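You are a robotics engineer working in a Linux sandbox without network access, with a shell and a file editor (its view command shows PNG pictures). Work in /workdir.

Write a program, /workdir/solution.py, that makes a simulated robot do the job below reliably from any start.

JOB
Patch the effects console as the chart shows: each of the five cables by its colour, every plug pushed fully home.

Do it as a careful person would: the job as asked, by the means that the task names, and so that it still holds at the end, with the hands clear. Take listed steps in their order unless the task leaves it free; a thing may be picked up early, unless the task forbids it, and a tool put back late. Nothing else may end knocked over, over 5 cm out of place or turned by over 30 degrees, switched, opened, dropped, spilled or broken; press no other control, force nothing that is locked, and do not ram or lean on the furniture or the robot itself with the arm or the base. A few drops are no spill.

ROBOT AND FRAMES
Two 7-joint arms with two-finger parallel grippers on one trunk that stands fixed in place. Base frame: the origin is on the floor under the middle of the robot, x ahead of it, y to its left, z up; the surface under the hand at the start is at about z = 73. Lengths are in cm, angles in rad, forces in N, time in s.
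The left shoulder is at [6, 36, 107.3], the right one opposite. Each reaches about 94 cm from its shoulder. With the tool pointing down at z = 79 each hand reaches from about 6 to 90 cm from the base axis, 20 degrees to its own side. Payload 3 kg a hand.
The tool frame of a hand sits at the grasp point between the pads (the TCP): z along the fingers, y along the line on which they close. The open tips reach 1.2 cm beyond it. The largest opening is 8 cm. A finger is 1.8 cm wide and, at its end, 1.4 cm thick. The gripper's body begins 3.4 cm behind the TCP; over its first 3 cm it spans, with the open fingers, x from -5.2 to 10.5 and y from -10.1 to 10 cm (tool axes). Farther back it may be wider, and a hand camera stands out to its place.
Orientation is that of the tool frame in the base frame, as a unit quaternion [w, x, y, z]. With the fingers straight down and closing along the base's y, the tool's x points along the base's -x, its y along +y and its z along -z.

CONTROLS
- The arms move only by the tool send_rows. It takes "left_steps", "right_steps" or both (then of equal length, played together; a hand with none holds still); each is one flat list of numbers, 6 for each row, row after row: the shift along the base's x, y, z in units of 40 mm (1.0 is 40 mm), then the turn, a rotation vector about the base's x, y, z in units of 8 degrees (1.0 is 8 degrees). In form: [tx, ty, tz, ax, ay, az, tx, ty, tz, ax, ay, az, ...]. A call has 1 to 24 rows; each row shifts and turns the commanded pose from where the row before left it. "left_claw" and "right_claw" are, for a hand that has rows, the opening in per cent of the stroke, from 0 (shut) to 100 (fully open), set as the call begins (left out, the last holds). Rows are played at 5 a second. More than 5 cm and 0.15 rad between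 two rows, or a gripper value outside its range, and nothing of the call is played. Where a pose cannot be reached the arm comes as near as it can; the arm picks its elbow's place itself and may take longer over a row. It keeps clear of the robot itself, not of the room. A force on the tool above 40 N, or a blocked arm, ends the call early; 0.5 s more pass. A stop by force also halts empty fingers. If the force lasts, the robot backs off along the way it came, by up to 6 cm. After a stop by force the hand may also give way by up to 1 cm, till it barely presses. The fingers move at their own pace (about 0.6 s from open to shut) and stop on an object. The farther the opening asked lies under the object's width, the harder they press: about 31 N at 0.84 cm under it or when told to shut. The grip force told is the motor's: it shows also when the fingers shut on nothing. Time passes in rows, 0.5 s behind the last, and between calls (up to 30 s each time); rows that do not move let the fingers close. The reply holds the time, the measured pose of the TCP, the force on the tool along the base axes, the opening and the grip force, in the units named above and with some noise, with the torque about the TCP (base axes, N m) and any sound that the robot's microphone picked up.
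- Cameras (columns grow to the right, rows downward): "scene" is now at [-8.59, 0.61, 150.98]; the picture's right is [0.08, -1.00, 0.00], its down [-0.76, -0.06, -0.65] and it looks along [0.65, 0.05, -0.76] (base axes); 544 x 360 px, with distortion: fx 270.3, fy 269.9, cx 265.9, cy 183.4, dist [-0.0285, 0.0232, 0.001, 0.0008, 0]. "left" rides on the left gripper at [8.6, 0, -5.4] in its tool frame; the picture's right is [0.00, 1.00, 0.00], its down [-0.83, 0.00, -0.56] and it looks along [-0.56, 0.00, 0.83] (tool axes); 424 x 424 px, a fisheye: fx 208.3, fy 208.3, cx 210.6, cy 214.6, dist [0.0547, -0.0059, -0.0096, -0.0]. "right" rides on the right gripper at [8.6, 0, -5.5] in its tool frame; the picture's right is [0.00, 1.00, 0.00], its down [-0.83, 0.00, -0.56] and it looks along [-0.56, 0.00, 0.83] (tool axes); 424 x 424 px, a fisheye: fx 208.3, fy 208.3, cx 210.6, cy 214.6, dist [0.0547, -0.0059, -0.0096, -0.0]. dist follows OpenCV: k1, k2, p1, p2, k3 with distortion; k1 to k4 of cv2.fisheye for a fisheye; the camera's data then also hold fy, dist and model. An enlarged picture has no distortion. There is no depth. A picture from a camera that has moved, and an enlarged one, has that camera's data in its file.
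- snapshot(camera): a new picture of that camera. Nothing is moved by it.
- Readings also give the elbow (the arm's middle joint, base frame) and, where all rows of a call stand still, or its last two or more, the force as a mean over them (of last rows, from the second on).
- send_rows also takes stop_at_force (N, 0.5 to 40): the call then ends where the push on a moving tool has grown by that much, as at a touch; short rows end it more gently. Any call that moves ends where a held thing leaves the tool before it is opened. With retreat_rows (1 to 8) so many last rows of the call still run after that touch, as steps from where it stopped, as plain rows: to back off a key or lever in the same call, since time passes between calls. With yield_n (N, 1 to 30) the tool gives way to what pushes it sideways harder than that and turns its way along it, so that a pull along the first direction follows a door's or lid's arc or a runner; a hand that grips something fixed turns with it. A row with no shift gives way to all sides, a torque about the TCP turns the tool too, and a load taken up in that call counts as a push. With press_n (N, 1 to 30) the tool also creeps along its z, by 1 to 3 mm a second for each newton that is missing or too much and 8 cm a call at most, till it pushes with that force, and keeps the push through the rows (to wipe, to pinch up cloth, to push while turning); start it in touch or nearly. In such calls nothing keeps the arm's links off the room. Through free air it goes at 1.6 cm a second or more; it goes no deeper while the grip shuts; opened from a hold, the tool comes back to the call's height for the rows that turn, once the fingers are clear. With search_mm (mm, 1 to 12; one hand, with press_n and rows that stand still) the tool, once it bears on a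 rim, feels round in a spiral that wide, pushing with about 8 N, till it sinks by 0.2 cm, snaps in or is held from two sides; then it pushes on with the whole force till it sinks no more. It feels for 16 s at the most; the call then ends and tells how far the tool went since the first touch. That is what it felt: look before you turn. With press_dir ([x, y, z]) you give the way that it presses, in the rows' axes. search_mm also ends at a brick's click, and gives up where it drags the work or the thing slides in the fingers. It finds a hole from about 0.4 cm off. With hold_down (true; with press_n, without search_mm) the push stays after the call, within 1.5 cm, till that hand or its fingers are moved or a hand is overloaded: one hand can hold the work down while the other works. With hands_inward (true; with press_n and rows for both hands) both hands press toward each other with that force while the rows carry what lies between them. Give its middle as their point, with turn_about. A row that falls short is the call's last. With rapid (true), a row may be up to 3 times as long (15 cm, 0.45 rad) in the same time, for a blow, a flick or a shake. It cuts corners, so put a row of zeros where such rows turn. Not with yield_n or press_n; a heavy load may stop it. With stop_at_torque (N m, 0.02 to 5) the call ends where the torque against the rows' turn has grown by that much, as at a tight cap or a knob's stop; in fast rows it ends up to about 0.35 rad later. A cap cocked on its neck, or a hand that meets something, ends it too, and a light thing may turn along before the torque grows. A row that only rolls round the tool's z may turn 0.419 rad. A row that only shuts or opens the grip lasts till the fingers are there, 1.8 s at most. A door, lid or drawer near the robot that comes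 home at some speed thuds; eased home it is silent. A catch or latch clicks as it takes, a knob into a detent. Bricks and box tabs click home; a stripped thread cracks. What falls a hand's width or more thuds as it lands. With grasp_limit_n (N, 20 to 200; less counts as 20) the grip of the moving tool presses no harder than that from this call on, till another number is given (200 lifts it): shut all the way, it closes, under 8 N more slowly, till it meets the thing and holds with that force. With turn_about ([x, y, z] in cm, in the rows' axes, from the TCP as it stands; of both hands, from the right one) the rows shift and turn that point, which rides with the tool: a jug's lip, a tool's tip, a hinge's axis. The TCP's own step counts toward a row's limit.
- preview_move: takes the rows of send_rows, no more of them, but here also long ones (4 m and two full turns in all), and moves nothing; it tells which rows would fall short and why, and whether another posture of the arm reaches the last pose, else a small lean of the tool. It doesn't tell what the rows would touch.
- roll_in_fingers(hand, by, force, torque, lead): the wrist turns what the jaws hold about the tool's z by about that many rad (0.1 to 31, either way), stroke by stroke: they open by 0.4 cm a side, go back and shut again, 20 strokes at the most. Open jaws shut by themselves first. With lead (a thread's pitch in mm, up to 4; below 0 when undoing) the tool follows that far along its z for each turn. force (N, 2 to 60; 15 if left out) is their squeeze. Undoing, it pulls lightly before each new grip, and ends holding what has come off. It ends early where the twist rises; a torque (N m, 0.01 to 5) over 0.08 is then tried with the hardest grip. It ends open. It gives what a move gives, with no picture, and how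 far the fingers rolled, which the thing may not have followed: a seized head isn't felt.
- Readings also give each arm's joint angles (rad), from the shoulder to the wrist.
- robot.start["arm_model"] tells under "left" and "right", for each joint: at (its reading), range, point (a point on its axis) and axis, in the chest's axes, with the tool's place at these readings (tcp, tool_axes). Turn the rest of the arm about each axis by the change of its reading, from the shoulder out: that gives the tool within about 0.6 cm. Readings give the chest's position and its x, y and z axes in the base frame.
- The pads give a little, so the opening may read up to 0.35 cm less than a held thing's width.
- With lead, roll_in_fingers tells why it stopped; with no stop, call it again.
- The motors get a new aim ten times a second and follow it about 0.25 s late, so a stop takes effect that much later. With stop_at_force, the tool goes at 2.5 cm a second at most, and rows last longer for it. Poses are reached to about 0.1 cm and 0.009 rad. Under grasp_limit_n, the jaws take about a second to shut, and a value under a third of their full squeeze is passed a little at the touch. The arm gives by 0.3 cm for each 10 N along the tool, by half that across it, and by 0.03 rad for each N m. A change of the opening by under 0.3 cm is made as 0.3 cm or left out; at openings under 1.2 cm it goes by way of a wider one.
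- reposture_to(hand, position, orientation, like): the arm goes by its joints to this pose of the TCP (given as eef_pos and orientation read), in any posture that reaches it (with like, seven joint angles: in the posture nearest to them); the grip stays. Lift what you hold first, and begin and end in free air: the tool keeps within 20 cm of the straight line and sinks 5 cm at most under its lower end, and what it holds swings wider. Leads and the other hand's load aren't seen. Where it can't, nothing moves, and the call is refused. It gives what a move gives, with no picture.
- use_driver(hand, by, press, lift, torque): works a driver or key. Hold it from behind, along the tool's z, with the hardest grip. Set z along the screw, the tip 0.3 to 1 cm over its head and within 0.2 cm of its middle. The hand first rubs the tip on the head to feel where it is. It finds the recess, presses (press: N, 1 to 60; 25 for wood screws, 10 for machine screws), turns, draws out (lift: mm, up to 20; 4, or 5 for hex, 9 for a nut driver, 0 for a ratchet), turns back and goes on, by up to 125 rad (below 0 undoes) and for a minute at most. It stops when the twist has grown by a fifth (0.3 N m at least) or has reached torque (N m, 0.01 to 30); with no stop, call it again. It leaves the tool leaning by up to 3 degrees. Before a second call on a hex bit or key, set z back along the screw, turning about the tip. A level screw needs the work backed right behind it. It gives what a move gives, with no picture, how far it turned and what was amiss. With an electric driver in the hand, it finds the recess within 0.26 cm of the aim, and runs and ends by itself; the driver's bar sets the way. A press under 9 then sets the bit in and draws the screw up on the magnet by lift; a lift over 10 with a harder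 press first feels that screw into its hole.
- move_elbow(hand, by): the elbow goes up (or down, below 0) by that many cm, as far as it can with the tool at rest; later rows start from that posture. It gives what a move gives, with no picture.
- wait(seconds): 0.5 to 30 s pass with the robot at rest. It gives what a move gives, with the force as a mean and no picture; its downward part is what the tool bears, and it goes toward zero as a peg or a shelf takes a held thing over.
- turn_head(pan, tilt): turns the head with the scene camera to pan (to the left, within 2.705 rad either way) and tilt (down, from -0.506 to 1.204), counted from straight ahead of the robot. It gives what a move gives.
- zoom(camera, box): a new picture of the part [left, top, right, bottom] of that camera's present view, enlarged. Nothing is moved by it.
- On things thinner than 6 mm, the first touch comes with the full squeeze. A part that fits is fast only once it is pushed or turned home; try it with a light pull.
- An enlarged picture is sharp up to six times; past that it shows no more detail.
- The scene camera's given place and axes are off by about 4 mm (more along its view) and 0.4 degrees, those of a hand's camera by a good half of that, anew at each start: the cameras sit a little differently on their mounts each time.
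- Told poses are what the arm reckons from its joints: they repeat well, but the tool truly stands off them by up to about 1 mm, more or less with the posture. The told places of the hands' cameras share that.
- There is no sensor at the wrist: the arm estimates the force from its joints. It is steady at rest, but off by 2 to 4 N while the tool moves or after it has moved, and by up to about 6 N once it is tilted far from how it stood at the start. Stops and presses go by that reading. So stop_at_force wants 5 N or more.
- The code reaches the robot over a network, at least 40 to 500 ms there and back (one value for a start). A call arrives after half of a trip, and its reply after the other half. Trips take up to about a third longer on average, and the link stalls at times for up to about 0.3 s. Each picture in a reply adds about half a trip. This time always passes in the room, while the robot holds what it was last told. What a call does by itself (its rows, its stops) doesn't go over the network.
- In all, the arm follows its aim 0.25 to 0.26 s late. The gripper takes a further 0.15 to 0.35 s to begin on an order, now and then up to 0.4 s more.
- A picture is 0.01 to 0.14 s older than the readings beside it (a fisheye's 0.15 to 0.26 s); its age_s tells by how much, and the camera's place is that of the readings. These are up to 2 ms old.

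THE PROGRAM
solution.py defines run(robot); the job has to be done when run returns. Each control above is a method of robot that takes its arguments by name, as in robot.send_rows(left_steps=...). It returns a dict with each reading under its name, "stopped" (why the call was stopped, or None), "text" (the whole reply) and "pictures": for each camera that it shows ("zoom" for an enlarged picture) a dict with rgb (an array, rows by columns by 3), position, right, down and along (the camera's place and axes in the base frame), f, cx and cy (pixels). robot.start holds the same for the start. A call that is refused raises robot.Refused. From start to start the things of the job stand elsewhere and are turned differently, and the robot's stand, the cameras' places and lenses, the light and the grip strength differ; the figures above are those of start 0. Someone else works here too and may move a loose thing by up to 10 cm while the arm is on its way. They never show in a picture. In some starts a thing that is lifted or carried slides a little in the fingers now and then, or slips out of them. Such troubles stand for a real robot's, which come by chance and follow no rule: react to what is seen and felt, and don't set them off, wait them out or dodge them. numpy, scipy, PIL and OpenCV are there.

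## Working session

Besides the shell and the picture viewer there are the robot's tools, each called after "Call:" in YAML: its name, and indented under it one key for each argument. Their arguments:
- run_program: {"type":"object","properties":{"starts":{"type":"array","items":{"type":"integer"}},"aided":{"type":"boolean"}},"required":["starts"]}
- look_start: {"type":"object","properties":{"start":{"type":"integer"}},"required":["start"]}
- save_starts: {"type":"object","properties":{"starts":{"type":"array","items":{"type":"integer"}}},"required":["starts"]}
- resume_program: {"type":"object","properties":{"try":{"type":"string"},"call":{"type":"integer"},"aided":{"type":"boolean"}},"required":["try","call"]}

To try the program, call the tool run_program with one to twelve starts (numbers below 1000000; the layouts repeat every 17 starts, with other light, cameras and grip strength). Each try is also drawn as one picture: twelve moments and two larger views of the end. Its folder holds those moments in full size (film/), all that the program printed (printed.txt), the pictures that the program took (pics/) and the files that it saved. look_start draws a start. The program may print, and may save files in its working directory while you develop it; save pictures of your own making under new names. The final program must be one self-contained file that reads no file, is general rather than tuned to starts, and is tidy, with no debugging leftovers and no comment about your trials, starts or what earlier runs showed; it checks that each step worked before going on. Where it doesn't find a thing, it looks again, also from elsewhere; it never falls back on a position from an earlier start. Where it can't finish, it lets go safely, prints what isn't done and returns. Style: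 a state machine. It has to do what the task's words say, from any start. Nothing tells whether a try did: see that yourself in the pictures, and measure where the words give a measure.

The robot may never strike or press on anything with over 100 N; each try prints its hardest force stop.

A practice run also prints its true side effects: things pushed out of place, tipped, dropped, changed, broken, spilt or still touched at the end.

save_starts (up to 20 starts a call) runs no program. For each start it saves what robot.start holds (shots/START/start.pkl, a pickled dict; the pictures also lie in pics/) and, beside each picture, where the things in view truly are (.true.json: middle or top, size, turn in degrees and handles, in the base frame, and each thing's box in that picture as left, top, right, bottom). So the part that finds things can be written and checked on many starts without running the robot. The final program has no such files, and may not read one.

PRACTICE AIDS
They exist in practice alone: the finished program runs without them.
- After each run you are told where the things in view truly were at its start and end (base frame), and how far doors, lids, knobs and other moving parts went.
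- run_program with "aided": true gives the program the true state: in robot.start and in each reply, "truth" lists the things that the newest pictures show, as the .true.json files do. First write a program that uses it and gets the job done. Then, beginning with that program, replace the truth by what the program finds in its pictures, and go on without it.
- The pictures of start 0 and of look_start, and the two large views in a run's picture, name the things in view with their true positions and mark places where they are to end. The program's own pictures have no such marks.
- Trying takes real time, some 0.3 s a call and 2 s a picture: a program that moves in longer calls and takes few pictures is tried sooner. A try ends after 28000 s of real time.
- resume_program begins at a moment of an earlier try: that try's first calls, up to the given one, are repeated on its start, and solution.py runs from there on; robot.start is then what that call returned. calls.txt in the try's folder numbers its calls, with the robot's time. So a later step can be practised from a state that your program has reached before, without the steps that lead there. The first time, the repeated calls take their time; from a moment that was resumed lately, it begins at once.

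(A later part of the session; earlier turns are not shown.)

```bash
    DONE = auto()


class Patching:
    """Each state is the method of the same name; it returns the state that follows."""

    def __init__(self, robot):
        self.link = Link(robot)
        self.hands = [Hand(self.link, name) for name in SIDES]
        self.head, self.head_shift = None, 0.0
        self.console = self.looks = self.chart = self.table = None
        self.seats = {}         # socket: how far short of home its plug is
        self.snapped = set()
        self.failures = []      # places where taking hold went wrong
        self.picks = self.mishaps = self.probes = 0
        self.colour = self.task = self.hold = self.wood = None
        self.target = self.home = self.idle_force = None
        self.holding = False

    def run(self):
        state = State.FIND_CONSOLE
        while state is not State.DONE:
            try:
                state = getattr(self, state.name.lower())()
            except (Hindered, self.link.robot.Refused) as trouble:
                print(f"{state.name}: {trouble}")
                self.mishaps += 1
                if state is State.GIVE_UP:
                    return
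                state = State.RECOVER if self.mishaps < 15 else State.GIVE_UP

    @property
    def hand(self):
        return self.hold.hand

    @property
    def helper(self):
        return next(hand for hand in self.hands if hand is not self.hand)

    # Looking.

    def head_zoom(self, u_range, d_range, z_range):
        corners = self.console.point(*combinations(u_range, d_range, z_range))
        return self.link.zoom("scene", self.head.box_around(corners - self.head_shift), self.head_shift)

    def look_at_console(self):
        """A close picture of the console and its pose there, or None; it may have been moved."""
        for from_scratch in (False, True):
            if from_scratch or self.console is None:
                self.head = self.link.snapshot("scene")
                rough = find_console(Camera(self.head.data, self.head_shift))
                if rough is None:
                    return None
                self.console = rough
            camera = self.head_zoom((-28, 28), (-8, 10), (TABLE, CONSOLE_TOP))
            console = fit_console(camera, self.console, self.looks)
            if console is not None:
                self.console = console
                return camera
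        return None

    def find_console(self):
        for hand in self.hands:
            hand.go_to_rest()
        for pan, tilt in ((None, None), (0.0, 0.75), (0.5, 0.75), (-0.5, 0.75)):
            if pan is not None:
                self.link.call("turn_head", pan=pan, tilt=tilt)
                self.console = None
            camera = self.look_at_console()
            if camera is not None:
                self.looks = self.looks or remember_looks(camera, self.console)
                return State.READ_CHART if self.chart is None else State.SURVEY
        return State.GIVE_UP

    def read_chart(self):
        for half_width, top in ((28, 42), (22, 38), (40, 50)):
            camera = self.head_zoom((-half_width, half_width), (WALL_D,), (CONSOLE_TOP + 10, CONSOLE_TOP + top))
            self.chart = read_chart(camera, self.console)
            if self.chart is not None:
                return State.CALIBRATE
            self.link.call("turn_head", pan=self.link.readings["head pan, tilt"][0], tilt=0.7)
            if self.look_at_console() is None:
                break
        return State.GIVE_UP

    def calibrate(self):
        """Shifts the head camera's place so that it sees the console where the hands do."""
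        seen = []
        for hand in self.hands:
            pose = Pose(self.console.point(-8 * hand.side, 10, CONSOLE_TOP + 5), self.console.heading, TILTS[0])
            hand.move(pose.shifted(8 * UP), pose, opening=0)
            seen.append(fit_console(hand.snapshot(), self.console, self.looks))
            hand.go_to_rest()
        shifts = [at_height(console.origin - self.console.origin, 0) for console in seen if console]
        if shifts:
            self.head_shift = self.head_shift + np.mean(shifts, 0)
        return State.SURVEY

    def survey(self):
        for hand in self.hands:
            hand.go_to_rest()
        camera = self.look_at_console()
        if camera is None:
            self.mishaps += 1
            return State.FIND_CONSOLE if self.mishaps < 15 else State.GIVE_UP
        for index in self.seats:
            gap = measure_seat(camera, self.console, index)
            if gap is not None:
                self.seats[index] = gap
        cameras = [self.head_zoom(u_range, (-6, 28), (TABLE,)) for u_range in ((-52, 2), (-2, 52))]
        self.table = Table(TopView(cameras, self.console, (-56, 56), (-12, 34)), self.chart, self.seats)
        return State.SEARCH if self.table.missing() else State.CHOOSE

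    def search(self):
        """Looks for missing plugs from above, with the hand cameras."""
        cameras = []
        for hand in self.hands:
            for u in (-40, -14):
                pose = Pose(self.console.point(u * hand.side, 7, TABLE + 22), self.console.heading, TILTS[0])
                if hand.reaches(pose):
                    hand.move(pose, opening=0)
                    cameras.append(hand.snapshot())
            hand.go_to_rest()
        table = Table(TopView(cameras, self.console, (-56, 56), (-12, 34)), self.chart, self.seats)
        if len(table.missing()) < len(self.table.missing()):
            self.table = table
        return State.CHOOSE

    # Deciding.

    def short_of_home(self):
        return [index for index, gap in self.seats.items()
                if gap > HOME_TOLERANCE * (1 + (index in self.snapped))]

    def choose(self):
        table = self.table
        if not self.short_of_home() and not any(table.open_sockets.values()):
            print("All five cables are patched.")
            return State.DONE
        self.picks += 1
        if self.picks > MOST_PICKS:
            return State.GIVE_UP
        self.probes = 0
        if self.short_of_home():
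            return State.REGRIP
        self.colour = table.next_cable(self.colour)
        if self.colour is None:
            return State.GIVE_UP
        tasks = table.tasks_for(self.colour)
        tasks += [Task(task.plug, spot=table.spot_toward(task)) for task in tasks if task.socket is not None]
        if len(table.open_sockets[self.colour]) == 2:
            tasks = table.tasks_to_make_room(self.colour) + tasks
        for crowding, task in itertools.product((0.4, np.inf), tasks):
            self.task, self.hold = task, table.plan_grasp(table.view, task, self.hands, self.failures, crowding)
            if self.hold is not None:
                return State.HOVER
        return State.GIVE_UP

    # Taking a plug.

    def hover(self):
        """Finds the plug anew from close above and plans the grasp on that picture."""
        hand, planned, plug = self.hand, self.hold.pose, self.task.plug
        middle = (planned.position + plug.point(BAND_MIDDLE)) / 2
        height = CONSOLE_TOP + 3.6 + 0.3 * apart(planned.position, plug.point(BAND_MIDDLE))
        poses = [replace(planned, position=at_height(middle + ahead * unit(planned.heading), height))
                 for ahead in span(-4, 4, 2)[::-1]]
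        pose = next((pose for pose in poses if hand.reaches(pose) and self.table.hand_is_clear(pose, 3)),
                    planned.at(height))
        hand.move(pose.shifted(6 * UP), pose, opening=self.hold.opening)
        u, d = self.console.local(middle)
        view = TopView([hand.snapshot()], self.console, (u - 16, u + 16), (d - 16, d + 16))
        self.wood = view.wood
        near = [other for other in view.find_plugs(plug.colour, self.table.seated_bands())
                if apart(other.point(BAND_MIDDLE), plug.point(BAND_MIDDLE)) < 2.5]
        hold = None
        if near:
            found = min(near, key=lambda other: apart(other.centre, plug.centre) - 2 * other.score)
            tasks = [replace(self.task, plug=found)]
            if self.task.socket is not None:
                tasks.append(Task(found, spot=self.table.spot_toward(self.task)))
            for crowding, task in itertools.product((0.4, np.inf), tasks):
                hold = self.table.plan_grasp(view, task, [hand], self.failures, crowding)
                if hold is not None:
                    self.task, self.hold = replace(task, plug=plug), hold
                    return State.GRASP
        self.failures.append(planned.position)
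        return State.SURVEY

    def grasp(self):
        hand, hold = self.hand, self.hold
        hand.move(hold.pose.at(hand.pose.position[2]), hold.pose.shifted(2.4 * UP), step=2.5,
                  opening=hold.opening)
        hand.move(hold.pose, step=0.3, touch=8)
        if hand.pose.position[2] < hold.pose.position[2] + 0.25:
            hand.set_opening(0)
            if (0.12 < hand.width < 0.75) if hold.on_cable else (1.05 < hand.width < 1.55):
                self.holding = True
                hand.move(hold.pose.at(CARRY_Z), step=1.5)
                return State.LAY_DOWN if self.task.socket is None else State.CARRY
            hand.set_opening(hold.opening)
        self.failures.append(hold.pose.position)
        hand.move(hold.pose.at(CARRY_Z), step=1.5)
        return State.SURVEY

    def look_at_grip(self):
        """The picture of the plug in the fingers and the plug found in it, or None for that."""
        pose, camera = self.hand.pose, self.hand.zoom_on_grip()
        expected = pose.position + self.hold.behind * unit(pose.heading) - 0.75 * UP
        held = fit_held_plug(camera, expected, pose.heading, self.wood)
        if held is None or held.colour != self.task.plug.colour:
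            return camera, None
        return camera, held

    def lay_down(self):
        hand, task = self.hand, self.task
        spot = task.spot or (self.table.u(task.plug), 14.0)
        pose = self.table.plan_laying(task.plug, self.hold, spot)
        hand.move(*self.way_out(), pose.at(CARRY_Z), pose.shifted(1.8 * UP), step=1.8)
        hand.move(pose, step=0.3, touch=6)
        self.let_go()
        return State.SURVEY

    def way_out(self):
        """Poses that take what the hand holds far enough from the console to be turned."""
        pose = self.hand.pose
        tip_d = self.console.local(pose.position)[1] - self.hold.behind - PLUG_TIP
        back = pose.shifted(-max(2.5 - tip_d, 0) * self.console.inward)
        return [back, back.at(CARRY_Z)] if tip_d < 2.5 else [pose.at(CARRY_Z)]

    def let_go(self):
        self.hand.set_opening(min(self.hand.width + 1.15, 2.6))
        self.holding = False
        self.hand.move(self.hand.pose.shifted(3.5 * UP), step=1.2)

    # Putting it into its socket.

    def stand_off(self, pose):
        """Measures the console with the hand's own camera from about that pose."""
        for rise in (0, 3):
            self.hand.move(pose.shifted(rise * UP), step=1.8)
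            self.target = fit_console(self.hand.snapshot(), self.console, self.looks)
            if self.target is not None:
                return True
        return False

    def carry(self):
        home = self.table.home_pose(self.task.socket, self.hold.behind, self.hold.pose.tilt)
        pose = home.shifted(3 * UP - (PIN_LENGTH + 4) * self.console.inward)
        self.hand.move(*self.way_out(), pose, step=1.8)
        if not self.stand_off(pose) or not self.aim(gap=4, rise=3):
            self.failures.append(self.hold.pose.position)
            return State.LAY_DOWN
        return State.BRACE

    def aim(self, gap, rise=0.0):
        """Levels the plug and sets its tip that far before the socket, if it is held well."""
        hand, target = self.hand, self.target
        _, held = self.look_at_grip()
        pose = hand.pose
        if held is None or not -3 * DEGREE < pose.tilt - held.pitch < 24 * DEGREE:
            return False
        aside = (held.point(-self.hold.behind) - pose.position) @ unit(pose.heading + np.pi / 2)
        self.aside = aside
        tip = pose.frame.inv().apply(held.point(PLUG_TIP) - pose.position)
        level = Pose(target.socket(self.task.socket, -PIN_LENGTH), target.heading, pose.tilt - held.pitch)
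        self.home = level.shifted(-level.frame.apply(tip))
        hand.move(self.home.shifted(rise * UP - (PIN_LENGTH + gap) * target.inward), step=1.0)
        return True

    def brace(self):
        """The other hand holds the console down, for a plug takes enough force to shove it."""
        helper, inward = self.helper, self.console.inward
        pose = self.table.plan_brace(helper, self.task.socket)
        if pose is not None:
            try:
                helper.move(pose.shifted(14 * UP - 6 * inward), pose.shifted(2 * UP), opening=0)
                helper.move(pose.shifted(0.1 * UP), step=0.25, touch=6)
                helper.send([np.zeros(6)] * 8, press_n=25, hold_down=True,
                            press_dir=(-UP - 0.35 * inward).tolist())
            except Hindered:
                helper.go_to_rest()
        return State.PUSH if self.task.socket in self.seats else State.ENTER

    def unbrace(self):
        helper = self.helper
        if helper.pose.position[2] < CONSOLE_TOP + 4:
            helper.send([np.r_[0.5 * UP, 0, 0, 0]] * 4)
        helper.go_to_rest()

    def short(self):
        return (self.home.position - self.hand.pose.position) @ self.target.inward

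    def advance(self, until, most_force):
        """Pushes in step by step, giving way sideways, till a snap or that far short of home.

        Returns the way gone if it takes more force than allowed, else None.
        """
        hand, inward = self.hand, self.target.inward
        snaps, gone = self.link.snaps, np.zeros(3)
        for _ in range(40):
            force = hand.force - self.idle_force
            push, short = -force @ inward, self.short()
            if short < until or self.link.snaps > snaps:
                return None
            if push > most_force(short):
                break
            step = 0.25 if push < 7 and short > 1.0 else 0.12 if push < 20 else 0.07 if push < 29 else 0
            shift = step * inward + 0.01 * np.clip(force + push * inward, -6, 6) * (push > 3)
            hand.nudge(shift)
            gone += shift
        return gone

    def enter(self):
        hand, target = self.hand, self.target
        hand.move(self.home.shifted(-(PIN_LENGTH + 1.5) * target.inward), step=1.0)
        if self.probes == len(PROBES) or not self.aim(gap=1.2):
            self.failures.append(self.hold.pose.position)
            self.unbrace()
            return State.LAY_DOWN
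        right, up = PROBES[self.probes]
        self.probes += 1
        hand.move(self.home.shifted(right * target.right + up * UP - (PIN_LENGTH + 0.5) * target.inward), step=0.3)
        hand.nudge(np.zeros(3))
        self.idle_force = hand.force
        gone = self.advance(until=1.1, most_force=lambda short: 9 if short > 2.1 else 17)
        if gone is None:
            self.seats[self.task.socket] = self.short()
            return State.PUSH
        hand.nudge(-(gone @ target.inward) * target.inward)
        return State.ENTER

    def push(self):
        snaps = self.link.snaps
        self.advance(until=-0.8, most_force=lambda short: np.inf)
        self.hand.nudge((self.hand.force - self.idle_force) / STIFFNESS)
        if self.link.snaps > snaps:
            self.snapped.add(self.task.socket)
            self.seats[self.task.socket] = 0.0
        return State.RELEASE

    def release(self):
        self.let_go()
        self.unbrace()
        return State.SURVEY

    def regrip(self):
        """Takes hold of a plug that is in its socket but not home, to push it on."""
        socket = self.short_of_home()[0]
        gap = self.seats[socket]
        pose, hand = next(((pose, hand) for tilt in TILTS
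                           for hand in sorted(self.hands, key=lambda hand: hand.side * (SOCKET_U[socket] + 4))
                           for pose in [self.table.home_pose(socket, GRIP_BEHIND + 0.4, tilt)]
                           if hand.reaches(pose)), (None, None))
        if hand is None:
            return State.GIVE_UP
        self.task, self.hold = Task(None, socket), Grasp(hand, pose, 2.5, GRIP_BEHIND + 0.4)
        above = pose.shifted(4 * UP - 5 * self.console.inward)
        hand.move(above.shifted(8 * UP), above, opening=2.5)
        if not self.stand_off(above):
            return State.SURVEY
        self.home = pose.shifted(self.target.socket(socket) - self.console.socket(socket))
        place = self.home.shifted(-gap * self.target.inward)
        hand.move(place.shifted(4 * UP), place.shifted(2.2 * UP), step=1.5)
        if hand.move(place, step=0.3, touch=8):
            self.idle_force = hand.force
            hand.set_opening(0)
            if hand.width > 1.0:
                return State.BRACE
            del self.seats[socket]
        return State.RELEASE

    # When things go wrong.

    def recover(self):
        if self.hold is None:
            return State.FIND_CONSOLE if self.table is None else State.SURVEY
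        self.failures.append(self.hold.pose.position)
        if self.holding and self.hand.width > 0.12 and self.task.socket not in self.seats:
            self.holding = False
            self.unbrace()
            return State.LAY_DOWN
        if self.hand.pose.position[2] < CARRY_Z + 3:
            self.let_go()
        self.unbrace()
        return State.SURVEY

    def give_up(self):
        if self.chart is None:
            print("Not done: the console or its chart was not found, so nothing is patched.")
        for colour, sockets in (self.chart or {}).items():
            for index in sockets:
                if index not in self.seats or index in self.short_of_home():
                    print(f"Not done: the {colour} plug is not home in socket {index + 1} from the left.")
        if self.hold is not None:
            if self.hand.width > 0.12 and self.hand.pose.position[2] < CARRY_Z + 3:
                self.let_go()
            self.unbrace()
        for hand in self.hands:
            hand.go_to_rest()
        return State.DONE


def run(robot):
    Patching(robot).run()
EOF
cat > dev/shim.py <<'EOF'


# ======================= development logging only =======================
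import pickle as _pk, traceback as _tb
_LOG=[]; _N=[0]; _OUT=open('notes.txt','w')
def _say(*a): print(*a,file=_OUT,flush=True)
_call=Link.call
def _logged(self,control,**a):
    r=_call(self,control,**a); _N[0]+=1
    if r.get('truth') is not None and r.get('pictures'): self.truth=r['truth']
    for k,p in (r.get('pictures') or {}).items():
        _LOG.append(dict(n=_N[0],state=_ST[0],cam=a.get('camera'),kind=k,pic={x:y for x,y in p.items() if x!='rgb'},truth=r.get('truth'),st={x:y for x,y in self.readings.items() if x not in('pictures','truth','text','arm_model')}))
    if r.get('stopped'): _say('      stop',_N[0],r['stopped'][:110],r['left_contact_force'],r['right_contact_force'])
    if r.get('heard'): _say('      heard',_N[0],r['heard'])
    return r
Link.call=_logged
_ST=['']
def _f(x): return np.round(np.asarray(x,float),2).tolist()
_nudge=Hand.nudge; _TR=[]; _J=[None]
def _n(self,shift):
    try: _nudge(self,shift)
    finally:
        j=_J[0]; t=j.target; ax=np.array([t.inward,t.right,UP]); e=ax@(self.pose.position-j.home.position); f=ax@(self.force-(j.idle_force if j.idle_force is not None else 0))
        _TR.append(f"[{e[0]:.2f},{e[1]:.2f},{e[2]:.2f}|{-f[0]:.0f},{f[1]:.0f},{f[2]:.0f}]")
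Hand.nudge=_n
_fh=fit_held_plug
def fit_held_plug(camera,centre,heading,wood):
    p=_fh(camera,centre,heading,wood); j=_J[0]
    s='None' if p is None else f"{p.colour} {_f(np.array([unit(heading),unit(heading+np.pi/2),UP])@(p.centre-centre))} pitch {p.pitch/DEGREE:.1f} yaw {(p.heading-heading)/DEGREE:.1f}"
    q,sc=find_socket(camera,j.target,j.task.socket,.5)
    _say('      held',_N[0],s,'| hex',_f([(q-j.target.socket(j.task.socket))@j.target.right,(q-j.target.socket(j.task.socket))[2],sc]))
    return p
def _wrap(name):
    fn=getattr(Patching,name)
    def g(self):
        _ST[0]=name; _J[0]=self; n0=_N[0]; _TR.clear(); info=''; r=None
        try:
            r=fn(self); return r
        finally:
            t=self.table
            if name in('survey','search') and t is not None:
                info=f"con {_f(self.console.origin[:2])} {self.console.heading/DEGREE:.1f} seats "+' '.join(f"{k}:{v:.2f}" for k,v in sorted(self.seats.items()))+' | '+' '.join(f"{c[0]}({t.u(p):.0f},{t.d(p):.0f},{wrap(p.heading-t.console.heading)/DEGREE:.0f},{p.score:.2f})" for c,P in t.plugs.items() for p in P)
                _LOG.append(dict(n=_N[0],state='table',console=(self.console.origin,self.console.heading),shift=self.head_shift,seats=dict(self.seats),chart=self.chart,failures=list(self.failures),colour=self.colour))
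            if name in('choose','hover') and r in(State.HOVER,State.GRASP):
                h=self.hold; info=f"{self.task.plug.colour} u{t.u(self.task.plug):.0f} -> {self.task.socket if self.task.socket is not None else _f(self.task.spot)} {h.hand.name} at {_f(self.console.local(h.pose.position))} head {wrap(h.pose.heading-self.console.heading)/DEGREE:.0f} tilt {h.pose.tilt/DEGREE:.0f} open {h.opening:.1f} behind {h.behind:.1f}"
            if name=='grasp': info=f"width {self.hand.width}"
            if name=='calibrate': info=f"shift {_f(self.head_shift)}"
            if name=='read_chart': info=str(self.chart)
            if name=='carry' and self.target is not None: info=f"target {_f([*self.console.local(self.target.origin),self.target.origin[2]-77,(self.target.heading-self.console.heading)/DEGREE])} {fit_console.last[:2]}"
            if name in('brace','push'): info=f"helper {_f(self.console.local(self.helper.pose.position))} {self.helper.reading('contact_force')}"
            _say(f"{n0+1}-{_N[0]} t{self.link.readings['time_s']:.0f} {name} -> {r.name if r else 'EXC'} {info}",*_TR)
    setattr(Patching,name,g)
for _s in State:
    if _s is not State.DONE: _wrap(_s.name.lower())
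def run(robot):
    j=Patching(robot)
    try: j.run()
    except Exception: _say(_tb.format_exc()); print(_tb.format_exc()[-600:])
    finally:
        _pk.dump(_LOG,open('log.pkl','wb')); print('picks',j.picks,'mishaps',j.mishaps,'failures',len(j.failures),'snapped',len(j.snapped),'t',j.link.readings['time_s'])
EOF
cat > dev/build.sh <<'EOF'
#!/bin/bash
cd /workdir; cat src/*.py > dev/all.py
if [ "$1" = clean ]; then grep -v '\.last = ' dev/all.py > solution.py; else cat dev/all.py dev/shim.py > solution.py; fi
python -c "import ast;ast.parse(open('solution.py').read())" && wc -l solution.py
EOF
chmod +x dev/build.sh; dev/build.sh; python -m pyflakes dev/all.py 2>&1 | head; python dev/t15.py | grep -o 'None' | wc -l; python --version
```

```text
1505 solution.py
python3.13: No module named pyflakes
5
Python 3.13.15
```

```bash
cd /workdir && ls && wc -l src/* dev/shim.py && cat dev/build.sh && cat src/a_base.py src/b_console.py
```

```text
dev
pics
runs
shots
solution.py
src
start0
  209 src/a_base.py
  205 src/b_console.py
  143 src/c_table.py
   84 src/d_held.py
  180 src/e_arm.py
  193 src/f_plan.py
  431 src/g_job.py
   60 dev/shim.py
 1505 total
#!/bin/bash
cd /workdir; cat src/*.py > dev/all.py
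if [ "$1" = clean ]; then grep -v '\.last = ' dev/all.py > solution.py; else cat dev/all.py dev/shim.py > solution.py; fi
python -c "import ast;ast.parse(open('solution.py').read())" && wc -l solution.py
"""Patch the effects console as its chart shows.

The head camera finds the console, reads the chart and surveys the cables. Cables that lie
where the next one is to hang are moved aside, so that none ends up under another. A plug is
then taken from the table, aimed at its socket with the hand camera and pushed home while the
other hand holds the console down. The table is surveyed anew after every move.

Lengths are in cm, angles in rad, forces in N. Places near the console are given as
(u, d): u along its face to the robot's right, d in front of its face.
"""
import itertools
from dataclasses import dataclass, replace
from enum import Enum, auto

import cv2
import numpy as np
from scipy import ndimage, optimize
from scipy.spatial.transform import Rotation

UP = np.array([0.0, 0.0, 1.0])
DEGREE = np.pi / 180
TABLE = 73.0

# The console: six modules side by side with two sockets each.
MODULE_RGB = np.array([(72, 78, 92), (175, 45, 42), (185, 185, 180),
                       (40, 115, 135), (42, 42, 48), (215, 185, 85)], np.float32)
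SOCKET_U = np.arange(12) * 4.0 - 22.0
SOCKET_Z = TABLE + 4.0
CONSOLE_HALF_WIDTH = 25.6
CONSOLE_DEPTH = 10.4
CONSOLE_TOP = TABLE + 7.4
WALL_D = -13.5

# A plug, measured along its axis from its middle.
PLUG_RADIUS = 0.68
PLUG_REAR = -4.2
PLUG_BAND = (-2.215, -1.185)
PLUG_COLLAR = 1.24
PLUG_RINGS = (2.77, 3.28)
PLUG_TIP = 4.05
PIN_LENGTH = 2.5
BAND_MIDDLE = sum(PLUG_BAND) / 2

# How each colour differs from the table's wood, as logarithms: red over green, blue over
# green, brightness. Such ratios do not depend on the light or on a camera's colour cast.
TINTS = {"red": (0.9, 0.2, -0.4), "white": (-0.2, 0.27, 0.55), "green": (-1.0, -0.21, -0.34),
         "purple": (0.28, 1.02, -0.16), "orange": (0.37, -0.74, -0.15)}
CHART_HUES = {"red": 0, "orange": 30, "green": 132, "purple": 272}


# ---------------------------------------------------------------------------------- geometry

def unit(heading):
    """The level direction(s) with the given heading(s)."""
    heading = np.asarray(heading, float)
    return np.stack([np.cos(heading), np.sin(heading), np.zeros_like(heading)], -1)


def wrap(angle):
    return (angle + np.pi) % (2 * np.pi) - np.pi


def at_height(point, z):
    return np.array([point[0], point[1], z])


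def apart(a, b):
    """Distance seen from above."""
    return np.linalg.norm(np.asarray(a)[..., :2] - np.asarray(b)[..., :2], axis=-1)


def span(low, high, step):
    return np.arange(low, high + step / 2, step)


def combinations(*axes):
    """All combinations of the given values, one flat array for each axis."""
    return [a.ravel() for a in np.meshgrid(*axes, indexing="ij")]


def lay_out(origins, headings, pattern):
    """The pattern's (ahead, left) points as they lie around each origin and heading."""
    pattern = np.asarray(pattern, float)
    ahead, left = unit(headings)[..., None, :], unit(np.add(headings, np.pi / 2))[..., None, :]
    return np.asarray(origins)[..., None, :] + pattern[:, :1] * ahead + pattern[:, 1:] * left


def patch(ahead, left):
    return list(itertools.product(ahead, left))


def box_distance(x, y, x_range, y_range):
    """Distance from a rectangle, negative inside."""
    dx = np.maximum(x_range[0] - x, x - x_range[1])
    dy = np.maximum(y_range[0] - y, y - y_range[1])
    return np.hypot(np.maximum(dx, 0), np.maximum(dy, 0)) + np.minimum(np.maximum(dx, dy), 0)


def ramp(value, zero, one):
    return np.clip((value - zero) / (one - zero), 0, 1)


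def look_up(image, columns, rows, border=cv2.BORDER_REPLICATE):
    """The image's values between its pixels."""
    shape = np.shape(columns)
    width = shape[-1] if len(shape) > 1 else 1
    maps = [np.asarray(a, np.float32).reshape(-1, width) for a in (columns, rows)]
    parts = [cv2.remap(image, maps[0][k:k + 30000], maps[1][k:k + 30000], cv2.INTER_LINEAR,
                       borderMode=border) for k in range(0, len(maps[0]), 30000)]
    return np.concatenate(parts).reshape(shape + image.shape[2:])


def blur(image, sigma):
    return cv2.GaussianBlur(np.asarray(image, np.float32), (0, 0), sigma)


class Camera:
    """One picture together with the place and lens that it was taken with."""

    def __init__(self, picture, shift=0.0):
        self.data = picture
        self.rgb = np.asarray(picture["rgb"], np.float32)
        self.position = np.asarray(picture["position"], float) + shift
        self.axes = np.array([picture["right"], picture["down"], picture["along"]], float)
        self.fisheye = picture.get("model") == "fisheye"

    def project(self, points):
        x, y, z = np.moveaxis((np.asarray(points) - self.position) @ self.axes.T, -1, 0)
        k = self.data.get("dist")
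        if self.fisheye:
            radius = np.hypot(x, y) + 1e-9
            angle = np.arctan2(radius, z)
            scale = angle * np.polyval([*k[::-1], 1], angle ** 2) / radius
            a, b = x * scale, y * scale
        else:
            a, b = x / np.maximum(z, 1e-3), y / np.maximum(z, 1e-3)
            if k is not None:
                r2 = a * a + b * b
                scale = np.polyval([k[4], k[1], k[0], 1], r2)
                a, b = (a * scale + 2 * k[2] * a * b + k[3] * (r2 + 2 * a * a),
                        b * scale + 2 * k[3] * a * b + k[2] * (r2 + 2 * b * b))
        f = self.data["f"]
        return self.data["cx"] + f * a, self.data["cy"] + self.data.get("fy", f) * b

    def sample(self, points, image=None):
        return look_up(self.rgb if image is None else image, *self.project(points))

    def margin(self, points):
        """How many pixels inside the picture the points lie."""
        columns, rows = self.project(points)
        height, width = self.rgb.shape[:2]
        if self.fisheye:
            return 0.5 * width - 3 - np.hypot(columns - width / 2, rows - height / 2)
        return -box_distance(columns, rows, (1, width - 2), (1, height - 2))

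    def behind_fingers(self, points):
        """Which points a hand's camera may have its own gripper in front of."""
        x, y, z = np.moveaxis((np.asarray(points) - self.position) @ self.axes.T, -1, 0)
        return self.fisheye & ((y > 0.65 * z) | ((y > 0.19 * z) & (np.abs(x) < 0.6 * z)))

    def cast(self, points, origin, normal):
        """Where the lines of sight through the points meet a plane."""
        rays = np.asarray(points) - self.position
        reach = np.sum((origin - self.position) * normal, -1) / np.sum(rays * normal, -1)
        return self.position + rays * reach[..., None]

    def box_around(self, points):
        columns, rows = self.project(points)
        height, width = self.rgb.shape[:2]
        left, top = np.clip(columns.min(), 0, width - 40), np.clip(rows.min(), 0, height - 40)
        right = np.clip(columns.max(), left + 30, width - 1)
        bottom = np.clip(rows.max(), top + 30, height - 1)
        return [int(left), int(top), int(right) + 1, int(bottom) + 1]


@dataclass(frozen=True, eq=False)
class Console:
    """The console's pose: the middle of its row of sockets and the way that plugs go in."""
    origin: np.ndarray
    heading: float

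    @property
    def inward(self):
        return unit(self.heading)

    @property
    def right(self):
        return unit(self.heading - np.pi / 2)

    def point(self, u, d, z=None):
        u, d = np.asarray(u, float)[..., None], np.asarray(d, float)[..., None]
        rise = 0.0 if z is None else np.asarray(z, float)[..., None] - self.origin[2]
        return self.origin + u * self.right - d * self.inward + rise * UP

    def socket(self, index, d=0.0):
        return self.point(SOCKET_U[index], d)

    def local(self, points):
        offset = np.asarray(points) - self.origin
        return offset @ self.right, -(offset @ self.inward)

    def distance(self, points):
        return box_distance(*self.local(points), (-CONSOLE_HALF_WIDTH, CONSOLE_HALF_WIDTH),
                            (-CONSOLE_DEPTH, 0))

    def moved(self, u, d, turn, rise=0.0):
        return Console(self.point(u, d) + rise * UP, self.heading + turn)


# ------------------------------------------------------------------ seeing console and chart

FACE_STEP = 0.07
HEXAGON_HALF = 17
LOOK_HALF = (30, 41)


def opponent_colours(rgb):
    red, green, blue = np.moveaxis(rgb, -1, 0)
    return np.stack([(red + green + blue) / 6, red - green, (red + green) / 2 - blue],
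                    -1).astype(np.float32)


def best_match(rgb, template):
    scores = cv2.matchTemplate(opponent_colours(rgb), opponent_colours(template),
                               cv2.TM_CCOEFF_NORMED)
    row, column = np.unravel_index(scores.argmax(), scores.shape)
    return scores[row, column], row, column


def find_console(camera):
    """The console's rough pose, from the row of module colours on its face and top."""
    step = 0.5
    ahead, right = np.meshgrid(span(45, 105, step), span(-70, 70, step), indexing="ij")
    template = np.tile(np.repeat(MODULE_RGB, 16, 0), (32, 1, 1))
    template[:12] *= 0.7
    best_score, best = 0.6, None
    for heading in span(-40, 40, 2) * DEGREE:
        frame = Console(SOCKET_Z * UP, heading)
        points = frame.point(right, -ahead, CONSOLE_TOP - 0.4)
        score, row, column = best_match(camera.sample(points), template)
        if score > best_score:
            best_score = score
            best = frame.moved(right[row, column] + 23.75, -ahead[row, column] - 5.75, 0)
    return best


def face_patch(camera, console, centre, half_width, half_height):
    """The console's face around a point, redrawn as seen from straight ahead."""
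    u, z = np.meshgrid(*[np.arange(-half, half + 1) * FACE_STEP
                         for half in (half_width, half_height)])
    return camera.sample(centre + u[..., None] * console.right + z[..., None] * UP)


def print_detail(rgb):
    """Lettering and edges, whatever the light."""
    level = np.log(rgb.mean(-1) + 8)
    return np.tanh((blur(level, 1.0) - blur(level, 5.0)) / 0.12)


def hexagon_scores(rgb):
    """How much each place looks like a hexagon ring round a dark hole."""
    face = np.sqrt(rgb)
    x, y = np.meshgrid(*[np.arange(-HEXAGON_HALF, HEXAGON_HALF + 1) * FACE_STEP] * 2)
    hexagon = np.maximum(np.abs(x), np.abs(x) / 2 + np.abs(y) * np.sqrt(0.75))
    inside = np.hypot(x, y) < 1.2
    parts = [inside, blur((hexagon > 0.62) & (hexagon < 0.83), 0.9) * inside,
             blur(np.hypot(x, y) < 0.35, 0.9)]
    basis = np.linalg.qr(np.stack([p.ravel() for p in parts], 1).astype(float))[0]
    mean, ring, hole = [cv2.filter2D(face, -1, b.reshape(x.shape).astype(np.float32))
                        for b in basis.T]
    spread = cv2.filter2D(face ** 2, -1, inside.astype(np.float32)) - mean ** 2
    scores = (ring ** 2 + hole ** 2).sum(-1) / (spread.sum(-1) + 0.05 * inside.sum())
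    return scores[HEXAGON_HALF:-HEXAGON_HALF, HEXAGON_HALF:-HEXAGON_HALF]


def find_socket(camera, console, index, leeway, looks=None):
    """A socket's place in the plane of the face, and how sure that is.

    It is found by its hexagon or, with `looks`, by how its surroundings looked before, which
    also works once it holds a plug.
    """
    expected = console.socket(index)
    wide, high = (int(min(leeway, limit) / FACE_STEP) for limit in (1.9, 3.0))
    if camera.margin(expected) < 3:
        return expected, 0.0
    if looks is None:
        scores = hexagon_scores(face_patch(camera, console, expected,
                                           wide + HEXAGON_HALF, high + HEXAGON_HALF))
    else:
        around = face_patch(camera, console, expected, wide + LOOK_HALF[0], high + LOOK_HALF[1])
        scores = cv2.matchTemplate(print_detail(around), looks[index], cv2.TM_CCOEFF_NORMED)
    rows, columns = np.indices(scores.shape)
    row, column = np.unravel_index(scores.argmax(), scores.shape)
    weight = np.maximum(scores - 0.8 * scores.max(), 0) + 1e-9
    weight *= np.hypot(rows - row, columns - column) < 3.5
    u, z = np.average(columns, weights=weight) - wide, np.average(rows, weights=weight) - high
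    return expected + (u * console.right + z * UP) * FACE_STEP, float(scores.max())


def remember_looks(camera, console):
    """How the face looks around each socket."""
    looks = []
    for index in range(len(SOCKET_U)):
        place, score = find_socket(camera, console, index, 0.3)
        centre = place if score > 0.3 else console.socket(index)
        looks.append(print_detail(face_patch(camera, console, centre, *LOOK_HALF)))
    return looks


def modules_agree(camera, console):
    """Whether the colours along the face match the modules best without a shift by sockets."""
    u, z = np.meshgrid(span(-23, 23, 2), span(-2.5, 1.5, 0.5))
    points = console.point(u, 0, console.origin[2] + z)
    seen = np.flatnonzero((camera.margin(points) > 0).all(0))
    colours = opponent_colours(np.median(camera.sample(points), 0))[seen]
    model = opponent_colours(np.repeat(MODULE_RGB, 4, 0))
    matches = []
    for shift in (0, -2, 2, -4, 4):
        shifted = model[np.clip(seen + shift, 0, len(model) - 1)]
        matches.append(np.sum((colours - colours.mean(0)) * shifted)
                       / (np.linalg.norm(shifted - shifted.mean(0)) + 1e-6))
    return len(seen) >= 6 and np.argmax(matches) == 0


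def fit_console(camera, console, looks=None):
    """The console's exact pose, from its sockets and a guess, or None."""
    height_leeway = 0.25 if camera.fisheye else 0.01
    for leeway, spread in ((3.0, 0.15), (1.0, 0.08), (0.4, 0.06)):
        found = [find_socket(camera, console, index, leeway, looks)
                 for index in range(len(SOCKET_U))]
        clear = [index for index, (_, score) in enumerate(found) if score > 0.3]
        if len(clear) < 3:
            return None
        sights, trust = (np.array([found[index][k] for index in clear]) for k in (0, 1))

        def misses(change):
            moved = console.moved(*change)
            return camera.cast(sights, moved.origin, moved.inward) - moved.socket(clear)

        def residuals(change):
            height = console.origin[2] + change[3] - SOCKET_Z
            return np.r_[(misses(change) * trust[:, None] / spread).ravel(),
                         change[2] / (3 * DEGREE), height / height_leeway]

        change = optimize.least_squares(residuals, np.zeros(4), loss="cauchy",
                                        x_scale=[1, 1, 0.05, 1]).x
        agreeing = np.linalg.norm(misses(change), axis=1) < 0.2
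        console = console.moved(*change)
    fit_console.last = (agreeing.sum(), len(clear), np.round(trust, 2))
    return console if agreeing.sum() >= 3 and modules_agree(camera, console) else None


def measure_seat(camera, console, index):
    """How far short of home the plug in a socket is, by its black band, or None."""
    step = 0.03
    ds = span(0.5, 7.5, step)
    facing = camera.position - console.socket(index)
    angles = np.arctan2(facing @ console.right, facing[2]) + span(-36, 36, 9) * DEGREE
    surface = PLUG_RADIUS * (np.cos(angles)[:, None] * UP + np.sin(angles)[:, None] * console.right)
    profile = np.log(camera.sample(console.socket(index, ds)[:, None] + surface).max(-1) + 8)
    slope = ndimage.gaussian_filter1d(np.median(profile, 1), 0.1 / step, order=1) / step
    half = round((PLUG_BAND[1] - BAND_MIDDLE) / step)
    falls, rises = -slope[:-2 * half], slope[2 * half:]
    gaps = ds[half:-half] - (PLUG_TIP - PIN_LENGTH - BAND_MIDDLE)
    best = np.argmax((falls + rises + np.minimum(falls, rises)) * (gaps > -0.5))
    measure_seat.last = (falls[best], rises[best])
    return float(gaps[best]) if min(falls[best], rises[best]) > 1.2 else None


def read_chart(camera, console):
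    """For each colour the two sockets that its arc joins in the chart's drawing, or None."""
    step = 0.1
    u, z = np.meshgrid(span(-42, 42, step), span(CONSOLE_TOP + 8, CONSOLE_TOP + 50, step)[::-1])
    wall = camera.sample(console.point(u, WALL_D, z))
    small = cv2.resize(wall, None, fx=0.25, fy=0.25, interpolation=cv2.INTER_AREA)
    matches = []
    for module in range(12, 24):
        strip = np.tile(np.repeat(MODULE_RGB, module, 0), (module, 1, 1))
        framed = np.pad(strip, ((0, 4), (2, 2), (0, 0)), constant_values=215)
        matches.append((*best_match(small, framed), module))
    score, row, column, module = max(matches)
    if score < 0.6:
        return None
    size = 4 * module
    centres = np.stack([4 * (column + 2) + (np.arange(12) + 0.5) * size / 2,
                        np.full(12, 4 * row + 0.78 * size)], 1)

    value = wall.max(-1)
    dot = 0.075 * size
    dots = blur(value, 1.6 * dot) - blur(value, 0.6 * dot)
    dots = dots / (blur(value, 1.6 * dot) + 20) * ramp(blur(value, 0.5 * dot), 130, 70)
    shifts = np.stack(combinations(span(-0.2, 0.2, 0.02), span(-0.25, 0.25, 0.02),
                                   span(-0.3, 0.3, 0.03), span(-0.3, 0.3, 0.03)), 1) * size
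    rows = centres + shifts[:, None, :2] + shifts[:, None, 2:] * np.linspace(-1, 1, 12)[:, None]
    centres = rows[look_up(dots, rows[..., 0], rows[..., 1]).sum(1).argmax()]

    x, y = np.meshgrid(span(-0.2, 0.2, 0.01) * size, span(0.29, 0.37, 0.02) * size)
    below = look_up(wall, centres[:, :1] + x.ravel(), centres[:, 1:] + y.ravel())
    below = np.clip(below / np.median(below.reshape(-1, 3), 0), 0, 1.5).astype(np.float32)
    hue, saturation, brightness = np.moveaxis(cv2.cvtColor(below, cv2.COLOR_RGB2HSV), -1, 0)
    shares = {colour: np.mean((np.abs(wrap((hue - own) * DEGREE)) < 15 * DEGREE
                               + 15 * DEGREE * (own > 60)) & (saturation > 0.45), 1)
              for colour, own in CHART_HUES.items()}
    coloured = np.max(list(shares.values()), 0) > 0.06
    shares["white"] = np.mean(brightness < 0.85, 1) * ~coloured
    chart = {}
    for colour, share in shares.items():
        order = np.argsort(-share)
        if share[order[1]] < 0.05 or share[order[2]] > 0.5 * share[order[1]]:
            return None
        chart[colour] = tuple(sorted(int(index) for index in order[:2]))
    return chart if len(set(sum(chart.values(), ()))) == 2 * len(chart) else None
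```

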